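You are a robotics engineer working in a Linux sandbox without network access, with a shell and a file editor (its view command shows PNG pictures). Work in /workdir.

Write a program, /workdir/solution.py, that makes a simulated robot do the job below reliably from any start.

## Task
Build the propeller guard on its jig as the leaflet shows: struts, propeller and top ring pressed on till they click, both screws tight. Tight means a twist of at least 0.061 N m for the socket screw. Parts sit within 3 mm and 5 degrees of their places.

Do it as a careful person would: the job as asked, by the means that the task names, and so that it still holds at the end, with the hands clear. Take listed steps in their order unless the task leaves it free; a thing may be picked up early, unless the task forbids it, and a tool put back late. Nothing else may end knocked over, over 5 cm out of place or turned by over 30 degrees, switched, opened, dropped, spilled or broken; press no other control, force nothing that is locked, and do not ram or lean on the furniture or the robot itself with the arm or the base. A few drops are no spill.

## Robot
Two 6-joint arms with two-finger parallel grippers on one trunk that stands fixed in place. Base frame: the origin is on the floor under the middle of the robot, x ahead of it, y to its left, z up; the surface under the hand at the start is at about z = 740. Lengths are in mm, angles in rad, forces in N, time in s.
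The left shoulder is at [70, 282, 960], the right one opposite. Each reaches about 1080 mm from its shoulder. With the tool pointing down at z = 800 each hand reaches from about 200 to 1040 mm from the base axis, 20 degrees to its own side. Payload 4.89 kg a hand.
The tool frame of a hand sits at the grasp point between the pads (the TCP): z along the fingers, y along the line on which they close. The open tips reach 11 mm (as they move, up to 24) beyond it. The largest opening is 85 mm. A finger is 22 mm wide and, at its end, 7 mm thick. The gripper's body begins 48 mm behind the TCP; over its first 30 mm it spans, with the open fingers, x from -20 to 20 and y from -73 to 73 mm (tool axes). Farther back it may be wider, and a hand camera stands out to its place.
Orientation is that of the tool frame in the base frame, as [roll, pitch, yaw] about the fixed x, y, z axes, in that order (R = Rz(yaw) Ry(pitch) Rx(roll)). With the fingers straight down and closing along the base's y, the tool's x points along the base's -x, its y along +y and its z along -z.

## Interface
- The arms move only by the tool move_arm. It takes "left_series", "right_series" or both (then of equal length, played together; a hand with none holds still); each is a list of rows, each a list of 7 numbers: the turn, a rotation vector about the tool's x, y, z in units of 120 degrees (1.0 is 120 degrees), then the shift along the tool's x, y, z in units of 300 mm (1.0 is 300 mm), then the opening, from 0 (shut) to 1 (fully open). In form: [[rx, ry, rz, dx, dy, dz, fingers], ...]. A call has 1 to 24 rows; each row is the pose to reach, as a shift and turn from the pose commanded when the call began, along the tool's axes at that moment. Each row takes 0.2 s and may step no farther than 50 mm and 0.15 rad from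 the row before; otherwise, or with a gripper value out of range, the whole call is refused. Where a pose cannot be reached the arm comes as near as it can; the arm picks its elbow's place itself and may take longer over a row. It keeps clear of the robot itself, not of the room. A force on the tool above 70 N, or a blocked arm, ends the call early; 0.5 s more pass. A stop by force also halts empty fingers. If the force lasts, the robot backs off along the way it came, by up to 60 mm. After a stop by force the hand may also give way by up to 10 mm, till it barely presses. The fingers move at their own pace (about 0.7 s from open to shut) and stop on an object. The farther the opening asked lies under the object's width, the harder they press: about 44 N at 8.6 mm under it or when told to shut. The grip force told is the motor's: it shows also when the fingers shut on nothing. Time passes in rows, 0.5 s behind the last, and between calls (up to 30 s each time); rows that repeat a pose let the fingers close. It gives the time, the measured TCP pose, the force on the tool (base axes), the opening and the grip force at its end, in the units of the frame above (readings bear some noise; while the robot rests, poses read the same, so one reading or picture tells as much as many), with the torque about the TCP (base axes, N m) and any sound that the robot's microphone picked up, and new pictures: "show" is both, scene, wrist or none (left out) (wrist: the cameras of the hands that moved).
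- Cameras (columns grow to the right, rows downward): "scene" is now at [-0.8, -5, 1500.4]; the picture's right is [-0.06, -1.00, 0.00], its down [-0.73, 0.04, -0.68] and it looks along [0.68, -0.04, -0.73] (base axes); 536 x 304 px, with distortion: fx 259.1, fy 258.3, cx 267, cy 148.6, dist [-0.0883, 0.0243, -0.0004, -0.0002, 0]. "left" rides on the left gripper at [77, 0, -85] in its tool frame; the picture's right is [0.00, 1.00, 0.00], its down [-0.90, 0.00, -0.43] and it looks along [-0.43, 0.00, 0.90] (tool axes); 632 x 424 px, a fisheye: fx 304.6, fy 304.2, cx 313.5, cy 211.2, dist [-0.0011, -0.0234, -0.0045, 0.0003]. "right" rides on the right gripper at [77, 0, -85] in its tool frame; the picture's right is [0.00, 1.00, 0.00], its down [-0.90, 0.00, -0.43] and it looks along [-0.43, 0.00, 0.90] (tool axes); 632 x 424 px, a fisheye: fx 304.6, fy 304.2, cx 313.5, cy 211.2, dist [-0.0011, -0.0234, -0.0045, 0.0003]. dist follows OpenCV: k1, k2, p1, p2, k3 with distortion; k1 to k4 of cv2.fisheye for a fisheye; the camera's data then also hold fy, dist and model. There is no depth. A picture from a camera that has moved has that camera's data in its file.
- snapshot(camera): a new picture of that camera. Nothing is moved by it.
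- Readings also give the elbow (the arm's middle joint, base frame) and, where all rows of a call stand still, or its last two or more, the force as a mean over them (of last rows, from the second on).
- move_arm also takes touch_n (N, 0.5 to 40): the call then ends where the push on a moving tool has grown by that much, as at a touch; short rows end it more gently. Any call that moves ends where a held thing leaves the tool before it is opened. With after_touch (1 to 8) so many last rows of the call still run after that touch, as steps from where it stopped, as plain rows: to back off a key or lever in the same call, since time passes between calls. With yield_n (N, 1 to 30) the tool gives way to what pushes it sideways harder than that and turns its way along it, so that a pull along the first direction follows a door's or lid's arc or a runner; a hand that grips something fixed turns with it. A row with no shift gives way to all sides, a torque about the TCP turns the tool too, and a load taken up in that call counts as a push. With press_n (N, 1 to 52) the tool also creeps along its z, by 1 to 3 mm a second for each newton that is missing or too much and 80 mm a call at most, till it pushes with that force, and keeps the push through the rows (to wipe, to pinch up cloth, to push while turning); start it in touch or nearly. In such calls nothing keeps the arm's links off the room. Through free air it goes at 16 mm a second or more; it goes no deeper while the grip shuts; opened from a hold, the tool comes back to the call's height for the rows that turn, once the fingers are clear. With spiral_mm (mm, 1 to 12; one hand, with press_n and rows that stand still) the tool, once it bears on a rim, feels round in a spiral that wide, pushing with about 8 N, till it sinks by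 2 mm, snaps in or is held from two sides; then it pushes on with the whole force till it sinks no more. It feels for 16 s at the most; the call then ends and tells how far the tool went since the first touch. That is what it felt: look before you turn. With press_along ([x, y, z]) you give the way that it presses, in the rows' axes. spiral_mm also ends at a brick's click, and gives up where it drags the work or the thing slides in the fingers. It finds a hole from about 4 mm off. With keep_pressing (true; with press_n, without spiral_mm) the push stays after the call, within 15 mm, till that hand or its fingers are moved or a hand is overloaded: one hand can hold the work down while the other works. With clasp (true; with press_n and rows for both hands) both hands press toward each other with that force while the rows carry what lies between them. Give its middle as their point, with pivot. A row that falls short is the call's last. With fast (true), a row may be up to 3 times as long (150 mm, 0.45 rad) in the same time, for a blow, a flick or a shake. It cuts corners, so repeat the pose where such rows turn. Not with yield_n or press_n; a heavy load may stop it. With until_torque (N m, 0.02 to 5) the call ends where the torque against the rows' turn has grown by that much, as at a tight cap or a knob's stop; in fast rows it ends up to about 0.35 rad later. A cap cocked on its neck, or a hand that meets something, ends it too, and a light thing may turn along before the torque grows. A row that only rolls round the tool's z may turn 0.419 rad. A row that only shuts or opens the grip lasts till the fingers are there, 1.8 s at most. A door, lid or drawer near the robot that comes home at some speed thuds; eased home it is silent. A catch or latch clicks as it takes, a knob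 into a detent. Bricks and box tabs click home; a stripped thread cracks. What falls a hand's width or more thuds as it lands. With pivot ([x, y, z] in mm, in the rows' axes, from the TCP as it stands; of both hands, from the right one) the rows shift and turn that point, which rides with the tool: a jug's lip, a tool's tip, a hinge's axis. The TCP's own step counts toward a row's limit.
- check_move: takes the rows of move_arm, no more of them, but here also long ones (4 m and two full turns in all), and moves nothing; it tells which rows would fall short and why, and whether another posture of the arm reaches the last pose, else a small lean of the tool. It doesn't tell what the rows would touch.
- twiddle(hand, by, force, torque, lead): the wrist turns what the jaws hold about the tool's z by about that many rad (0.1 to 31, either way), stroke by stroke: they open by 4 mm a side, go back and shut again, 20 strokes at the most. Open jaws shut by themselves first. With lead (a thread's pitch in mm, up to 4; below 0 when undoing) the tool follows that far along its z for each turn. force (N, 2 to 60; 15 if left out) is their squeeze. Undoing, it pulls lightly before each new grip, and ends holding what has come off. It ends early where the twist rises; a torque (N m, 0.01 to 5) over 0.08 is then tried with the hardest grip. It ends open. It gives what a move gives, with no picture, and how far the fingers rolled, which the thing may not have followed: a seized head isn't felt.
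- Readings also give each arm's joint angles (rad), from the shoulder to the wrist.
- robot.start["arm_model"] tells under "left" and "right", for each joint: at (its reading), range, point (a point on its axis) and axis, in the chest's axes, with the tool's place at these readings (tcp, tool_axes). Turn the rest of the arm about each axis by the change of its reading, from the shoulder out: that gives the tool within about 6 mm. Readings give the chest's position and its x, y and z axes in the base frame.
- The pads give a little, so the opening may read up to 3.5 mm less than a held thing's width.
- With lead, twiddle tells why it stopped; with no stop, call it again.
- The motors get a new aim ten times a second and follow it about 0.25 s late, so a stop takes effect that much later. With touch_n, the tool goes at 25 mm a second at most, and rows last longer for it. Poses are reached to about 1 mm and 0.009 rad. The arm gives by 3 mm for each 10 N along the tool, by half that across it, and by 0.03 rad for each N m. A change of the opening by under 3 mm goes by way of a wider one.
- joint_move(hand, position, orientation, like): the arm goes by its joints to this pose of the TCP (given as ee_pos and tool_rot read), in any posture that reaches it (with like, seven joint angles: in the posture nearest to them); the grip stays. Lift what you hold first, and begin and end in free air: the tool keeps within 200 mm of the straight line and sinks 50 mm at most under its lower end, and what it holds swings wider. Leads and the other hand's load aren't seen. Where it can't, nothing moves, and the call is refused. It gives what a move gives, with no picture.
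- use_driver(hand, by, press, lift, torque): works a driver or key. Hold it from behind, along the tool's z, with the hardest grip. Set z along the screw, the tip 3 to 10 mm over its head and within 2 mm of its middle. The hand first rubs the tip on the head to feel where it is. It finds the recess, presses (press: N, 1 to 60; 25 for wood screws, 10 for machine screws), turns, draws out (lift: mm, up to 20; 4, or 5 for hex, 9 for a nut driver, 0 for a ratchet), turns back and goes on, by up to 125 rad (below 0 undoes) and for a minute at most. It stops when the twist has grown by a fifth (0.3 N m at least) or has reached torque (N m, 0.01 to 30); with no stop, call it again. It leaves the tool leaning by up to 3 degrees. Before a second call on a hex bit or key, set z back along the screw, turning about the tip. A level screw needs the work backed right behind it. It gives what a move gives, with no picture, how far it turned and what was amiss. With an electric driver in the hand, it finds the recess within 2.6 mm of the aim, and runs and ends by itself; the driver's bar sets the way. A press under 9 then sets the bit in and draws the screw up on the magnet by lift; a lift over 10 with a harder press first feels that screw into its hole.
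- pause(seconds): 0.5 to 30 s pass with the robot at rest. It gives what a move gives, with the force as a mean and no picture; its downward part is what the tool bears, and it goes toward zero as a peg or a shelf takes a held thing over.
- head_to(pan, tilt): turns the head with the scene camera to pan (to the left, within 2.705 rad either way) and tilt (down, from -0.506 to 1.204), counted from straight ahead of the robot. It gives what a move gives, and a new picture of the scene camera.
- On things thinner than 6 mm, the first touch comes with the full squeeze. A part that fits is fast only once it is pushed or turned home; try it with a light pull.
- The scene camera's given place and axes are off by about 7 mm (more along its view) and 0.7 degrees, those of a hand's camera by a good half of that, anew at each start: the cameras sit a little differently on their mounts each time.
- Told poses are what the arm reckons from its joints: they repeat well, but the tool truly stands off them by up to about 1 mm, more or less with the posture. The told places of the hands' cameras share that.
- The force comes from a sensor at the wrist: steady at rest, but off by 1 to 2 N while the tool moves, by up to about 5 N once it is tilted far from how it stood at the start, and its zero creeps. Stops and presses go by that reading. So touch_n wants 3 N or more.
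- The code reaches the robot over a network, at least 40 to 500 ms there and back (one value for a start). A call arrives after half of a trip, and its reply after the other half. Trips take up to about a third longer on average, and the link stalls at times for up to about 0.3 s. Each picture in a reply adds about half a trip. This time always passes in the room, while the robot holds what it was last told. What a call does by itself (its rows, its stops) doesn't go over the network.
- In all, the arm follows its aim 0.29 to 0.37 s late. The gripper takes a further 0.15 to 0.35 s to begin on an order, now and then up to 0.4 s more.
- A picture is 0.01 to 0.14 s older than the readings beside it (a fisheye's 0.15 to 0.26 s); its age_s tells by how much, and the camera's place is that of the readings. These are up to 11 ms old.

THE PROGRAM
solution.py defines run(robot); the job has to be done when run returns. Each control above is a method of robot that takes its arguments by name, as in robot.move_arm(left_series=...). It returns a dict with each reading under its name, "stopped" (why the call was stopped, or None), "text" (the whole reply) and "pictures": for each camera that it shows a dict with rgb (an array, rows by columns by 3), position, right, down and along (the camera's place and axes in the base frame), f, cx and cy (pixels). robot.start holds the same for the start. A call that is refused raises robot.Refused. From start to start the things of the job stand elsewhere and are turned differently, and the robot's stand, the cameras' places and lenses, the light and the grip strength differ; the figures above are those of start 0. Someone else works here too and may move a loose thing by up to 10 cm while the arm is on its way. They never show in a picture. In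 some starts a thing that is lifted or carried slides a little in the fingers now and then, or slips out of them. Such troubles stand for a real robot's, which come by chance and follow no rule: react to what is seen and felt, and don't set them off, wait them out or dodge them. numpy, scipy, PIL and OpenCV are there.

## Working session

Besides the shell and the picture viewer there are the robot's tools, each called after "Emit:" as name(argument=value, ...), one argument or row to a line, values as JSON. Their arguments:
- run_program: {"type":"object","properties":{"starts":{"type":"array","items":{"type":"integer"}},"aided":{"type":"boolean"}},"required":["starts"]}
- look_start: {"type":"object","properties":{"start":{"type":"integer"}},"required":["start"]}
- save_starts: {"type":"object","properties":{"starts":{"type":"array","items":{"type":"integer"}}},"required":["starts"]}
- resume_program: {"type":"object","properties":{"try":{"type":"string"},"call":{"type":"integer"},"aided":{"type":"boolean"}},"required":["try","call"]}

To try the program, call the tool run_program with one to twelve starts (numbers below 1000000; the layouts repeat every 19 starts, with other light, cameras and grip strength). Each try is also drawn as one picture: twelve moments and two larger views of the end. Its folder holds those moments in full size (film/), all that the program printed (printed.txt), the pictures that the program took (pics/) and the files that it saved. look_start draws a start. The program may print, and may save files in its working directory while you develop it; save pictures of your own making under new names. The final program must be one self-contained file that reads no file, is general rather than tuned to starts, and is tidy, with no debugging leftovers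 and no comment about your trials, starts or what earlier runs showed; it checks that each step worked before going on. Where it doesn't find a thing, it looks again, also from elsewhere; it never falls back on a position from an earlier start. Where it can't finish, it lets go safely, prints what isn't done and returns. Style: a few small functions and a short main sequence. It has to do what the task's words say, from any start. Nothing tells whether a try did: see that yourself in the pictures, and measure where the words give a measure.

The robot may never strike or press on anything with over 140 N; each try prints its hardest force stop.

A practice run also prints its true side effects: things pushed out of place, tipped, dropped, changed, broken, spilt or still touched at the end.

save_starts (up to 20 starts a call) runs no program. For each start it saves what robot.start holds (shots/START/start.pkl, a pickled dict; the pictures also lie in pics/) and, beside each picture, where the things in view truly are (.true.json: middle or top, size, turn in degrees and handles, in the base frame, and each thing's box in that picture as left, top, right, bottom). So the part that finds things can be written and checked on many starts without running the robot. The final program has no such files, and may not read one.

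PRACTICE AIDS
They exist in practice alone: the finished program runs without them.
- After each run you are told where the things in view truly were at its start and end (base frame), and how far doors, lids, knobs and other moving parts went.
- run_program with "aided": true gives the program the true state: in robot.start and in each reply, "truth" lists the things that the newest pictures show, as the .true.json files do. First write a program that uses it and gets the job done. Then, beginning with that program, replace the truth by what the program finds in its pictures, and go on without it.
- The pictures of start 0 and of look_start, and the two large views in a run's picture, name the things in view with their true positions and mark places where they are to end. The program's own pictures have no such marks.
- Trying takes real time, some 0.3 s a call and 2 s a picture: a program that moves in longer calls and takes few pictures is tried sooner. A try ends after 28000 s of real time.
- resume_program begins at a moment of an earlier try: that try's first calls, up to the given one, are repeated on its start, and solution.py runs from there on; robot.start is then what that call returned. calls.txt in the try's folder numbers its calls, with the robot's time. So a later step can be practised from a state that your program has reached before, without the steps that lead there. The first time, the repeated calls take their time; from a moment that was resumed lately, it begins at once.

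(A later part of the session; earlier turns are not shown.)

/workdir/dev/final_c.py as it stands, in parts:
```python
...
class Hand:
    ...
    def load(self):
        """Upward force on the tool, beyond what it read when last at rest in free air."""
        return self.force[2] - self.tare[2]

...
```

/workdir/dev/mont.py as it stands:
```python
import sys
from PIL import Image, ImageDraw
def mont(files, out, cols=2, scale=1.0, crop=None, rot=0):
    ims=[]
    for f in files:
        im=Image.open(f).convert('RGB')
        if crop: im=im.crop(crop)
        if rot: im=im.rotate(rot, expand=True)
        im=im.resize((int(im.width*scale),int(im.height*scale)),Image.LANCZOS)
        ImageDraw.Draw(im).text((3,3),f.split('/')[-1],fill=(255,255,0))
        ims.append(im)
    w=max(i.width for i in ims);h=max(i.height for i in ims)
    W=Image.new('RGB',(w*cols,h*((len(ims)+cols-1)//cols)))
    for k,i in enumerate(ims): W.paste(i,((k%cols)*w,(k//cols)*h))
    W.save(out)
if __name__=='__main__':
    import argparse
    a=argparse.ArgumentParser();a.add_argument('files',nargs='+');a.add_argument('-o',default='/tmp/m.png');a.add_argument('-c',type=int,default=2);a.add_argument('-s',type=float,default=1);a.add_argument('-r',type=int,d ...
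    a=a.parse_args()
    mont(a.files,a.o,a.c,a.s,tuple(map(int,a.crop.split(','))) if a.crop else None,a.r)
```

```bash
cd /workdir/runs/056_start1075/pics; ls | grep png | tail -12 | tr '\n' ' '; python /workdir/dev/mont.py $(ls | grep png | tail -8) -c 3 -s 0.82; for f in $(ls | grep json | tail -8); do python -c "
import json,math;d=json.load(open('$f'));print('$f',d['position'],round(math.degrees(math.atan2(d['right'][1],d['right'][0])),1))"; done; cd /workdir/runs; grep -h "held propeller\|touch propeller" 04[0-3]*/notes.txt 03[0-3]*/notes.txt | cut -c1-150
```

```text
485_right.png 497_right.png 506_right.png 507_right.png 510_right.png 511_right.png 515_right.png 525_right.png 535_right.png 536_right.png 540_right.png 550_right.png 510_right.json [507.7, -560.5, 993.4] 115.2
511_right.json [560.8, -452.4, 993.6] 12.1
515_right.json [544.5, -458.1, 878.0] 24.7
525_right.json [664.1, -22.3, 973.9] -0.3
535_right.json [618.9, -500.4, 995.0] 125.9
536_right.json [652.5, -384.6, 994.6] 22.8
540_right.json [571.7, -392.7, 875.7] 113.2
550_right.json [545.9, -50.3, 986.9] 119.8
[127] held propeller [661.8  -0.4 870. ] 0.81 0.81 0.86 [ 0.27  0.1  -0.68] [-0.15  0.26  2.42]
[127] touch propeller True 0.68 [-0.2 -0.5  0.3] heard: snap
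[105] held propeller [613.8 -49.1 868.4] 0.82 0.82 0.82 [0.14 0.06 0.43] [-0.09  0.2   2.5 ]
[105] touch propeller True 8.87 [-0.1  0.9  0.2] 
[113] held propeller [662.6 -99.1 870.8] 0.8 0.8 0.81 [ 0.09  0.08 -0.25] [-0.21  0.63 -1.26]
[113] touch propeller True 0.55 [-0.3  1.   2.2] heard: snap
[104] held propeller [662.3 -99.6 868.2] 0.75 0.75 0.81 [0.44 0.48 0.39] [ 0.07  0.78 -2.01]
[104] touch propeller True 0.41 [0.6 1.1 1.1] heard: snap
[115] held propeller [662.8 -49.5 869.8] 0.82 0.82 0.82 [-0.23  0.23 -0.48] [-0.09 -0.1  -1.05]
[115] touch propeller True 8.78 [ 0.4 -0.6 -0.1] 
[128] held propeller [762.4  -0.6 869. ] 0.77 0.77 0.82 [ 0.35  0.1  -0.12] [-0.15  0.65 -4.05]
[128] touch propeller True 0.63 [ 0.2 -2.4  0.1] heard: snap
[108] held propeller [ 661.8 -149.3  870.3] 0.81 0.81 0.85 [ 0.1  -0.13 -0.75] [-0.11  0.18  2.19]
[108] touch propeller True 0.65 [ 1.  -0.7  0.6] heard: snap
[128] held propeller [ 763.8 -151.   870.8] 0.66 0.66 0.79 [ 0.24  0.04 -1.06] [-0.3   0.87 -1.44]
[128] touch propeller True 8.36 [ 0.7 -0.7 -0.8] 
[128] held propeller [764.1 -51.3 869.4] 0.73 0.73 0.83 [ 0.33 -0.03  0.03] [-0.21  0.7   2.29]
[128] touch propeller True 1.27 [-0.7  1.7 -0.1] heard: snap
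[129] held propeller [763.2  49.9 870.3] 0.78 0.78 0.85 [ 0.28 -0.12 -0.28] [-0.08  0.26 -5.06]
[129] touch propeller True 0.48 [0.2 0.4 0.9] heard: snap
[239] held propeller [ 763.  -149.8  868.7] 0.75 0.75 0.74 [-0.08  0.46 -0.26] [ -0.01  -0.2  -16.64]
[239] touch propeller True 16.06 [ 0.  -0.3  1.2] 
[240] held propeller [ 760.8 -151.1  867. ] 0.63 0.63 0.78 [-0.12  0.58  0.55] [ 0.45 -0.55 10.47]
[240] touch propeller True 15.25 [ 0.1 -0.5  1.3] 
[241] held propeller [ 761.2 -150.5  868.9] 0.7 0.7 0.8 [-0.17  0.56  0.53] [ 0.52 -0.58 14.73]
[241] touch propeller True 15.27 [ 0.3 -0.6  1.1] 
[242] held propeller [ 761.6 -150.2  867.9] 0.69 0.69 0.79 [-0.18  0.52  0.32] [ 0.53 -0.6  16.42]
[242] touch propeller True 15.49 [0.3 0.  1.3] 
[243] held propeller [ 761.  -150.5  868.3] 0.65 0.65 0.8 [-0.13  0.58  0.53] [ 0.46 -0.58 19.63]
[243] touch propeller True 15.36 [-0.1 -0.3  1.3] 
[244] held propeller [ 761.5 -148.4  868. ] 0.63 0.63 0.81 [-0.14  0.55  0.46] [ 0.48 -0.51 21.23]
[244] touch propeller True 15.14 [-0.3 -0.6  1. ] 
[132] held propeller [762.6   0.3 869.9] 0.75 0.75 0.8 [ 0.06  0.22 -1.14] [-0.2   0.22  0.05]
[132] touch propeller True 16.44 [-0.5 -0.3  1.1] 
[133] held propeller [762.2  -0.4 869. ] 0.77 0.77 0.78 [ 0.1   0.19 -1.11] [-0.26  0.38  0.67]
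[133] touch propeller True 16.31 [0.  0.2 0.7] 
[134] held propeller [761.9   0.1 869.1] 0.78 0.78 0.81 [ 0.11  0.21 -1.15] [-0.27  0.36  0.66]
[134] touch propeller True 16.35 [ 0.1 -0.2  1.2] 
[135] held propeller [761.7  -0.1 869.2] 0.75 0.75 0.77 [ 0.09  0.21 -1.16] [-0.3   0.43  0.66]
[135] touch propeller True 16.46 [0.6 0.1 1. ] 
[136] held propeller [762.9   1.1 867.6] 0.71 0.71 0.81 [ 0.17  0.24 -0.96] [-0.46  1.03  0.78]
[136] touch propeller True 16.26 [-0.2  0.7  1.2] 
[137] held propeller [762.3   1.6 868.2] 0.68 0.68 0.79 [ 0.14  0.21 -1.14] [-0.46  1.01  1.43]
[137] touch propeller True 16.24 [0.3 0.3 0.8] 
[141] held propeller [763.   -0.2 869.9] 0.77 0.77 0.76 [ 0.11  0.01 -0.16] [0.02 0.24 9.31]
[141] touch propeller True 16.36 [0.  0.8 0.8] 
[142] held propeller [761.8  -0.7 868.1] 0.81 0.81 0.82 [ 0.04  0.05 -0.36] [ 0.    0.15 10.55]
[142] touch propeller True 16.46 [-0.2  0.3  1.6] 
[143] held propeller [761.8   1.3 867.8] 0.76 0.76 0.78 [ 0.07  0.   -0.1 ] [-0.02  0.05 10.7 ]
[143] touch propeller True 16.4 [-0.4  0.4  1. ] 
[144] held propeller [761.7  -0.4 869.3] 0.82 0.82 0.82 [ 0.04  0.02 -0.19] [-0.03  0.01 11.2 ]
[144] touch propeller True 16.29 [-0.2  0.1  1.2] 
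[145] held propeller [762.4  -0.  868.6] 0.78 0.78 0.74 [ 0.07  0.02 -0.02] [ 0.   0.1 10.6]
[145] touch propeller True 16.22 [-0.3  0.4  0.8] 
[146] held propeller [761.2   2.  868.7] 0.76 0.76 0.77 [ 0.02  0.01 -0.14] [-0.03 -0.03 11.67]
[146] touch propeller True 16.04 [-0.6  0.9  0.9] 
[150] held propeller [761.9   0.3 869.2] 0.76 0.76 0.79 [ 0.17  0.27 -0.42] [-0.29  0.39  2.78]
[150] touch propeller True 15.82 [0.3 0.1 1.1] 
[151] held propeller [762.    0.8 868.3] 0.76 0.76 0.79 [ 0.15  0.26 -0.44] [-0.28  0.28  6.07]
[151] touch propeller True 15.94 [-0.1  0.   1.2] 
[152] held propeller [762.3   2.1 868.3] 0.76 0.76 0.79 [ 0.1   0.27 -0.41] [-0.17  0.23  8.65]
[152] touch propeller True 16.11 [-0.1  0.1  1.1] 
[153] held propeller [761.4  -0.2 867.2] 0.76 0.76 0.79 [ 0.15  0.34 -0.19] [-0.24  0.24 10.49]
[153] touch propeller True 15.79 [0.4 0.5 0.9] 
[154] held propeller [761.7   0.7 868.4] 0.77 0.77 0.83 [ 0.16  0.34 -0.19] [-0.23  0.26 12.1 ]
[154] touch propeller True 15.79 [-0.1  0.5  1.3] 
[155] held propeller [761.5  -0.6 867.6] 0.76 0.76 0.79 [ 0.16  0.39 -0.12] [-0.16  0.17 12.5 ]
[155] touch propeller True 15.72 [0.1 0.3 0.8] 
[159] held propeller [762.4   0.  869.5] 0.79 0.79 0.8 [ 0.03  0.18 -0.33] [-0.1   0.05  1.69]
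[159] touch propeller True 16.23 [-0.2  0.4  1. ] 
[160] held propeller [761.6  -0.4 868.1] 0.75 0.75 0.8 [ 0.05  0.17 -0.55] [-0.27  0.67  0.7 ]
[160] touch propeller True 16.35 [0.  0.9 0.7] 
[161] held propeller [762.3   0.7 867.7] 0.68 0.68 0.71 [ 0.13  0.18 -0.3 ] [-0.31  0.69  0.73]
[161] touch propeller True 16.3 [-0.4  1.   1.1] 
[162] held propeller [762.6   0.4 867.7] 0.65 0.65 0.74 [ 0.17  0.21 -0.2 ] [-0.37  0.82  0.45]
[162] touch propeller True 15.9 [-0.7  0.5  1. ] 
[163] held propeller [763.4  -0.6 869.7] 0.8 0.35 0.8 [-0.16  0.2  -1.39] [ -3.26 106.19   1.08]
[163] touch propeller True 16.71 [-0.1  0.8  1.3] 
[164] held propeller [761.6   0.6 869. ] 0.81 0.32 0.81 [-0.19  0.2  -1.4 ] [ -2.57 112.49   1.1 ]
[164] touch propeller True 16.82 [-0.4  0.2  1.8] 
[168] held propeller [762.5  -0.2 869.7] 0.75 0.75 0.78 [ 0.17  0.07 -0.45] [-0.01  0.47 63.09]
[168] touch propeller True 15.95 [0.  0.6 1.2] 
[169] held propeller [762.7   1.5 868.6] 0.71 0.71 0.74 [ 0.19  0.15 -0.57] [ 0.05  0.66 38.2 ]
[169] touch propeller True 15.97 [0.6 0.5 1. ] 
[170] held propeller [761.7  -0.1 867.9] 0.77 0.77 0.8 [ 0.19  0.16 -0.76] [-0.03  0.52 33.57]
[170] touch propeller True 16.16 [0.8 0.4 1.2] 
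[171] held propeller [762.3   1.1 867.5] 0.75 0.75 0.78 [ 0.2   0.16 -0.67] [ 0.03  0.66 29.14]
[171] touch propeller True 15.87 [-0.3  0.4  0.9] 
[172] held propeller [764.4  -0.9 868.7] 0.69 0.69 0.78 [ 0.18  0.19 -0.73] [-0.    0.54 24.52]
[172] touch propeller True 16.23 [0.  0.5 0.6] 
[173] held propeller [760.9  -0.8 868.4] 0.75 0.75 0.82 [ 0.16  0.22 -0.82] [ 0.02  0.5  21.31]
[173] touch propeller True 16.32 [-0.2  0.1  1.2] 
[177] held propeller [762.4  -0.2 868.8] 0.66 0.66 0.77 [-0.14  0.49  0.25] [  0.24  -0.41 -29.33]
[177] touch propeller True 15.75 [0.4 0.7 2.1] 
[178] held propeller [762.3   1.4 868.2] 0.71 0.71 0.8 [-0.15  0.45  0.19] [  0.28  -0.52 -16.53]
[178] touch propeller True 15.81 [0.3 1.2 1. ] 
[179] held propeller [761.1  -1.  868.4] 0.74 0.74 0.84 [-0.12  0.5   0.3 ] [  0.27  -0.4  -11.09]
[179] touch propeller True 15.8 [0.4 0.3 0.9] 
[180] held propeller [762.    0.7 867.6] 0.68 0.68 0.81 [-0.1   0.5   0.31] [ 0.25 -0.4  -5.16]
[180] touch propeller True 15.69 [0.2 0.8 1.3] 
[181] held propeller [762.3   1.  869. ] 0.68 0.68 0.79 [-0.19  0.45  0.05] [ 0.38 -0.48 -1.12]
[181] touch propeller True 15.85 [0.5 0.9 1.1] 
[182] held propeller [761.6  -0.1 868.8] 0.69 0.69 0.82 [-0.16  0.49  0.2 ] [ 0.38 -0.48  2.8 ]
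[182] touch propeller True 15.59 [1.  0.5 0.8] 
[250] held propeller [663.2 -99.2 880.6] 0.77 0.77 0.83 [0.15 0.56 0.12] [-0.31  0.43  3.77]
[250] touch propeller True 1.48 [-1.1  1.3  2.2] heard: snap
[118] held propeller [763.4   0.2 870.5] 0.83 0.83 0.86 [ 0.11 -0.18  0.03] [-0.13  0.36  1.68]
[118] touch propeller True 0.67 [ 1.1 -0.3  0.9] heard: snap
[144] held propeller [ 712.4 -100.5  870. ] 0.8 0.8 0.8 [ 0.15  0.28 -0.32] [-0.   -0.09  1.69]
[144] touch propeller True 1.23 [1.2 0.1 1.4] heard: snap
```

View /tmp/m.png

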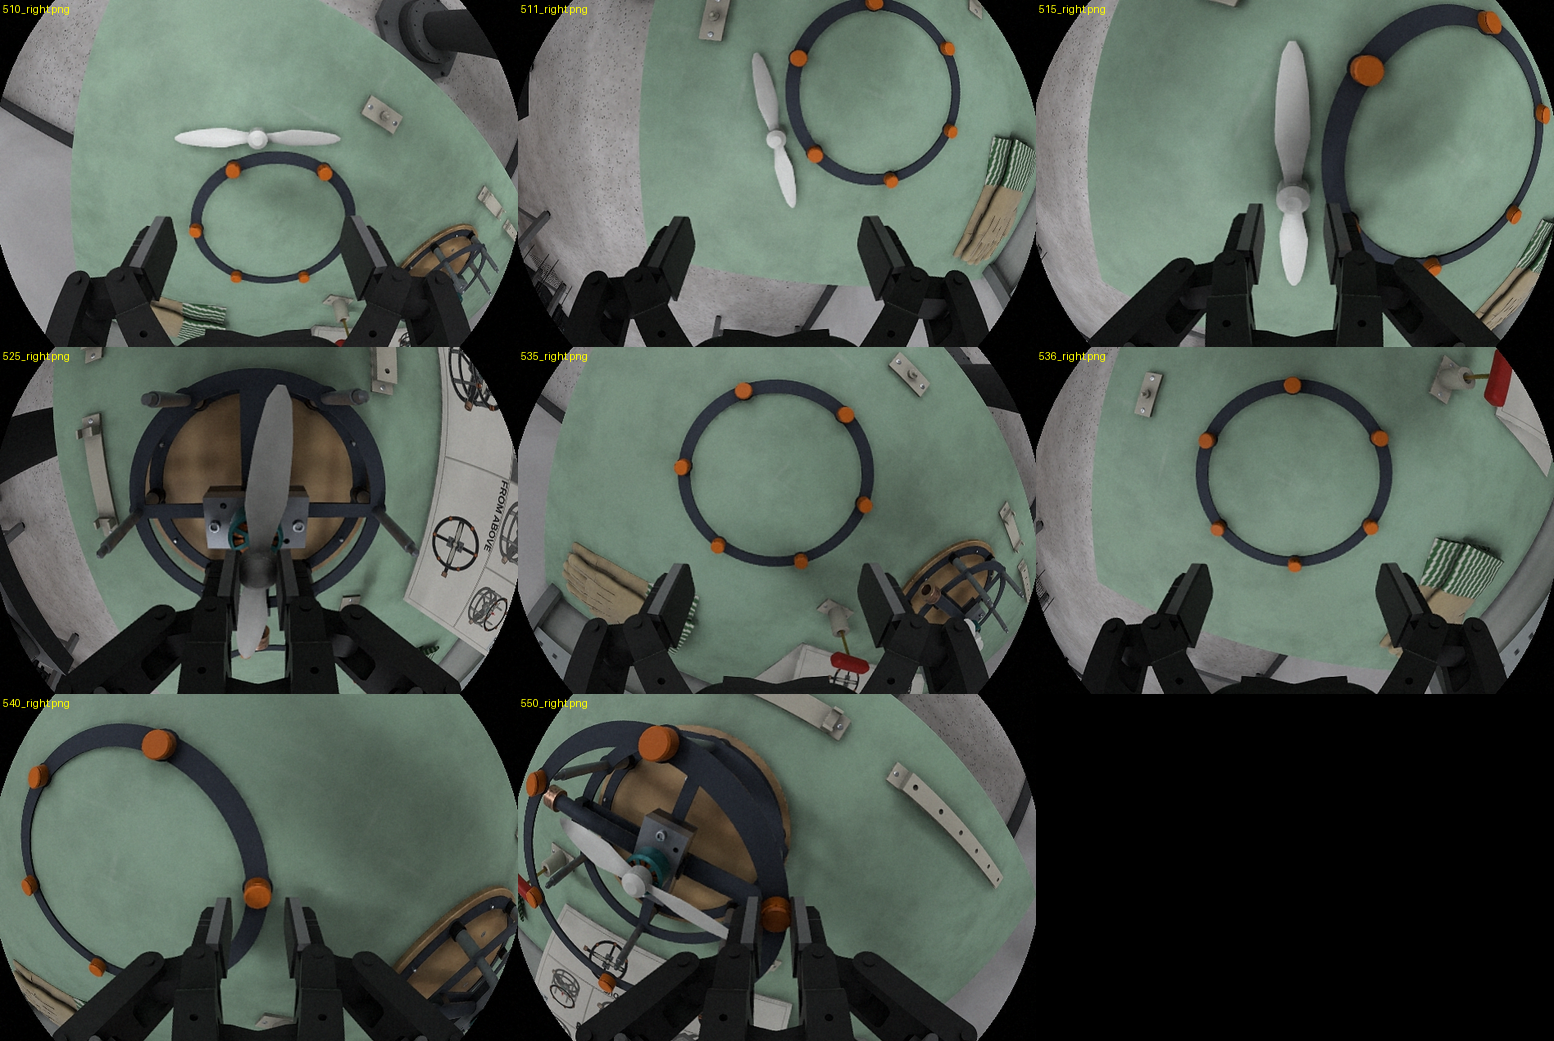

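Emit:
save_starts(
  starts=[1075],
)

```text
shots/1075: start.pkl, pics/000_scene.true.json, pics/000_right.true.json, pics/000_left.true.json
```

```bash
cd /workdir && grep -n "class Hold" -A230 src/h_work.py
```

```text
5:class Hold:
6-    """An item that a hand takes and carries. `inside` is its pose in the tool frame."""
7-
8-    def __init__(self, bench, item, plan):
9-        self.bench, self.item, self.part, self.hand, self.grasp = bench, item, item.part, plan.hand, plan.grasp
10-        item.pose = item.pose @ spin(plan.turn)
11-        self.inside = self.as_taken = inv(plan.pick) @ item.pose
12-        self.target, bench.last_grasp = plan.target, plan.grasp
13-        note("plan", item.part.name, plan.hand.name, plan.cost, plan.grasp.point, plan.grasp.lean, np.degrees(tilt_of(plan.pick @ DOWN)), "aside" if plan.target is None else np.degrees(tilt_of(plan.target @ plan.grasp.tool @ DOWN)))  #dbg
14-
15-    def take(self):
16-        hand, item = self.hand, self.item
17-        tool = item.pose @ inv(self.inside)
18-        over = apply(item.pose, self.part.corners)[:, 2].max() - apply(tool, hand_points(self.grasp))[:, 2].min() + 12
19-        self.bench.use(hand)
20-        hand.opening = self.grasp.opening
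21-        hand.travel(tool, TABLE + self.part.span(item.pose)[1] + 40)
22-        hand.descend(shift(z=over) @ tool)
23-        view = hand.look(shift(z=over) @ tool)
24-        pose, share = refine(self.part, item.pose, [view], (1, 1, 0.3, 0.004, 0.004, 0.02))
25-        log_fit("take", Item(self.part, pose), [view], share, (pose - item.pose)[:3, 3])  #dbg
26-        item.lost = True  # till it is safely in the hand
27-        if share < 0.3:
28-            raise Trouble(f"the {self.part.name} is not where it was")
29-        item.pose = self.origin = pose
30-        hand.descend(pose @ inv(self.inside))
31-        hand.settle(hand.aim)
32-        hand.fingers(0)
33-        note("grip", self.part.name, hand.width, hand.force, (inv(hand.aim) @ hand.pose)[:3, 3])  #dbg
34-        if not hand.grips(self.grasp):
35-            raise Trouble(f"the fingers missed the {self.part.name}")
36-        self.bench.loose.remove(item)
37-        hand.hold, hand.sounds, item.lost = self, "", False
38-        hand.go(shift(z=20) @ hand.aim, step=8)
39-        way = self.bench.way_out(item)
40-        if way.any():
41-            hand.descend(shift(*way) @ hand.aim)
42-        return self
43-
44-    def carry(self, target):
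45-        """Brings the part over the target, clear of all that stands there."""
46-        tool, corners = target @ inv(self.inside), self.part.corners
47-        hang = max(pose[2, 3] - apply(pose @ self.inside, corners)[:, 2].min() for pose in (tool, self.hand.aim))
48-        below = self.bench.skyline(None)[cv2.dilate(self.bench.relief([Item(self.part, target)]), disc(6)) > 0].max()
49-        self.hover = max(TABLE + below + 12 - apply(target, corners)[:, 2].min(), 15)
50-        self.hand.travel(shift(z=self.hover) @ tool, CLEAR + hang)
51-        if self.hand.go(shift(z=self.hover) @ tool, step=5, touch_n=4):  # it has slid a long way down
52-            self.hover = (self.hand.aim - tool)[2, 3] + 15
53-            self.hand.go(shift(z=self.hover) @ tool, step=5)
54-
55-    def measure(self, *views):
56-        """Finds how the part sits between the fingers; it may have slid down or swung round."""
57-        part, tool = self.part, views[0].tool
58-        if not self.hand.grips(self.grasp):
59-            raise Trouble(f"the {part.name} has slipped out")
60-        if part is SCREW:  # it mirrors its surroundings and shows no outline between the fingers
61-            return
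62-        start, pivot = tool @ self.as_taken, tool @ shift(*apply(self.as_taken, self.grasp.point))
63-        longest = min(fingertip(self.grasp.width) - apply(self.as_taken, part.corners)[:, 2].min(), 34)
64-        firm = (0.2, 0.4, 0.6, 0.002, 0.002, part.loose_turn)
65-        fits = [refine(part, shift(z=-slide) @ start, views, firm, pivot=pivot) for slide in np.arange(0, longest, 2.5)]
66-        pose, share = max(fits, key=lambda fit: fit[1] + 0.1 * (fit is fits[0]))
67-        swung, better = refine(part, pose, views, (1, 0.5, 3, 0.02, 0.1, 0.1), WIDE, pivot)
68-        if better > share + 0.3 and part not in (STRUT, KEY):
69-            pose, share = swung, better
70-        change = inv(pivot) @ pose @ inv(start) @ pivot  #dbg
71-        log_fit("held", Item(part, pose), views, share, fits[0][1], better, change[:3, 3], turn_of(change) * 1000)  #dbg
72-        if share > 0.3:
73-            self.inside = inv(tool) @ pose
74-
75-    def gauge(self):
76-        """Measures how the key leans between the fingers, and where its holder is, from over where it was taken."""
77-        hand, place = self.hand, (*self.origin[:2, 3], HIGH)
78-        hand.travel(hand.upright(place, 0.8), HIGH)
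79-        first, second = (hand.look(hand.upright(place, twist)) for twist in (0.8, -0.8))
80-        if norm((self.origin - self.target)[:2, 3]) < 15:
81-            self.target = self.bench.holder = over_bore(self.target, [first, second])
82-        second.pose = first.pose
83-        self.measure(first, second)
84-        pose, pivot = first.tool @ self.inside, first.tool @ shift(*apply(self.inside, self.grasp.point))
85-        pose, _ = refine(KEY_SHAFT, pose, [first, second], (0.01, 0.01, 0.01, 0.01, 0.03, 0.001), WIDE[1:], pivot,
86-                         KEY.at(pose)[1:])
87-        self.inside = self.as_taken = inv(first.tool) @ pose
88-        note("gauge", self.inside[:3, 3], apply(self.inside, KEY.middle), _)  #dbg
89-
90-    def aim(self, target):
91-        """Looks at the part and at what it goes onto. Gives the tool pose that puts the part on the target."""
92-        view = self.hand.look(shift(z=self.hover) @ target @ inv(self.inside))
93-        self.measure(view)
94-        return self.bench.correction(view, self.part.at(view.tool @ self.inside)) @ target @ inv(self.inside)
95-
96-    def slid(self):
97-        return (self.inside @ self.grasp.tool)[2, 3]
98-
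99-    def gap(self, target):
100-        return (self.hand.pose @ self.inside - target)[2, 3]
101-
102-    def clicked(self):
103-        return "snap" in self.hand.sounds
104-
105-    def home(self):
106-        return self.clicked() if self.part.clicks else self.gap(self.target) <= self.part.drop
107-
108-    def feel(self):
109-        """Feels round for the way down, as long as the part gets deeper by that."""
110-        part, gap = self.part, np.inf
111-        if not part.clicks:
112-            self.measure(self.hand.look())
113-        while not self.home() and part not in (KEY, TOP_RING) and self.gap(self.target) < gap - 5:
114-            gap = self.gap(self.target)
115-            self.hand.press(16 if part.clicks else 5, spiral_mm=2.5)
116-            note("pressed", self.gap(self.target), self.hand.force, self.hand.sounds, self.hand.reply["stopped"])  #dbg
117-
118-    def seat(self):
119-        """Lowers the part into its place, and presses it on if it has to click."""
120-        hand = self.hand
121-        self.carry(self.target)
122-        for miss in MISSES if self.part is TOP_RING else MISSES[:6]:
123-            tool = shift(*miss) @ self.aim(self.target)
124-            if not self.clicked():
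125-                hand.settle(shift(z=hand.aim[2, 3] - tool[2, 3]) @ tool)
126-                hand.go(shift(z=-3 - self.slid()) @ tool, step=3, hold=2, touch_n=4)
127-                note("touch", self.part.name, bool(hand.reply["stopped"]), self.gap(self.target), hand.force, hand.sounds)  #dbg
128-            if not self.home():
129-                self.feel()
130-            if self.home():
131-                return self.release()
132-            hand.go(shift(z=self.hover) @ tool, step=5)
133-        raise Trouble(f"the {self.part.name} does not go in")
134-
135-    def put_down(self, target):
136-        self.carry(target)
137-        self.hand.go(shift(z=-25) @ target @ inv(self.inside), step=2, touch_n=3)
138-        self.release()
139-        self.bench.loose.append(self.item)
140-
141-    def release(self):
142-        hand = self.hand
143-        self.item.pose, hand.hold = hand.pose @ self.inside, None
144-        hand.unload()
145-        hand.fingers(self.grasp.opening)
146-        hand.go(hand.aim @ shift(z=-20) if self.part is PROPELLER else shift(z=20) @ hand.aim, step=8)
147-        hand.travel(hand.aim)
148-
149-
150-def recover(bench):
151-    """After a mishap: puts down what a hand still holds, notes where a lost part fell, and lifts the hands."""
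152-    if bench.last_grasp:
153-        bench.last_grasp.cost += 1 if bench.last_grasp.exact else 3
154-    for hand in bench.hands:
155-        hold = hand.hold
156-        try:
157-            if hold and hand.grips(hold.grasp):
158-                usual = Item(hold.part, hold.origin).rests(hold.part.rests)
159-                hold.put_down(hold.origin if usual else Planner(bench, hold.item).resting_place(hold, hold.target))
160-        except Trouble as trouble:
161-            print("While putting down:", trouble)
162-        if hand.hold:
163-            bench.loose.append(Item(hold.part, hand.pose @ hold.inside, lost=True))
164-        if not hand.parked:
165-            hand.hold = None
166-            hand.fingers(min(hand.width + 12, 85))
167-            hand.travel(hand.aim)
168-
169-
170-def sightings(bench, part, target):
171-    """The loose parts of this kind, one by one and freshly looked at; when none is left, it searches the table."""
172-    for aside in (0, 30, None):
173-        items = [item for item in bench.loose if item.part is part]
174-        items.sort(key=lambda item: (item.tries, not item.lost, item.rests(part.rests), item.middle()[1]))
175-        for item in items:
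176-            item.tries += 1
177-            planner = Planner(bench, item)
178-            plan = not item.lost and (planner.direct(target) or planner.aside())
179-            if bench.inspect(plan.hand if plan else bench.handiest(item), item):
180-                yield item
181-        if aside is not None:
182-            bench.search_table(part, aside)
183-
184-
185-def rake(bench, item):
186-    """Rolls a lying item out of a tight spot, if the fingertips can get at it, and looks where it has got to."""
187-    plan = tilt_of(item.pose) > 1 and Planner(bench, item).rake()
188-    note("rake", item.part.name, plan and (plan.cost, plan.pick[:3, 3], (plan.target - plan.pick)[:3, 3]))  #dbg
189-    if not plan:
190-        return False
191-    hand, way = plan.hand, (plan.target - plan.pick)[:3, 3]
192-    bench.use(hand)
193-    hand.opening = 0.0
194-    hand.travel(plan.pick)
195-    hand.descend(shift(z=8) @ plan.pick)
196-    hand.settle(hand.aim)
197-    hand.go(shift(z=-4) @ plan.pick, step=2, touch_n=3)
198-    hand.press(4)
199-    hand.press(4, way)
200-    note("raked", (hand.pose - plan.target)[:3, 3], hand.force - hand.tare)  #dbg
201-    hand.travel(hand.aim)
202-    item.pose, item.lost = shift(*way / 2) @ item.pose, True
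203-    return bench.inspect(hand, item)
204-
205-
206-def move_aside(bench, item, target=None):
207-    """Lays the item on a free spot, or rolls it toward one, and looks at it there. False if there is no room."""
208-    plan = Planner(bench, item).aside()
209-    if not plan:
210-        return rake(bench, item)
211-    hold = Hold(bench, item, plan)
212-    place = Planner(bench, item).resting_place(hold, target)
213-    hold.take().put_down(place)
214-    return bench.inspect(plan.hand, item)
215-
216-
217-def open_guard(bench, part):
218-    """Takes off the parts that merely lie in their places, to get at a part that may have fallen beneath them."""
219-    bench.loose = [item for item in bench.loose if item.part is not part or not bench.in_guard(item)]
220-    while bench.last_is_loose():
221-        item = bench.built.pop()
222-        bench.loose.append(item)
223-        move_aside(bench, item, item.pose)
224-    bench.loose.append(Item(part, bench.jig, lost=True))
225-
226-
227-def fetch(bench, part, target):
228-    """Takes a part in such a way that it can go to the target; if need be, by way of a free place."""
229-    for item in sightings(bench, part, target):
230-        for _ in range(TRIES):
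231-            plan = Planner(bench, item).direct(target)
232-            if plan:
233-                return Hold(bench, item, plan).take()
234-            if not move_aside(bench, item, target):
235-                break
```

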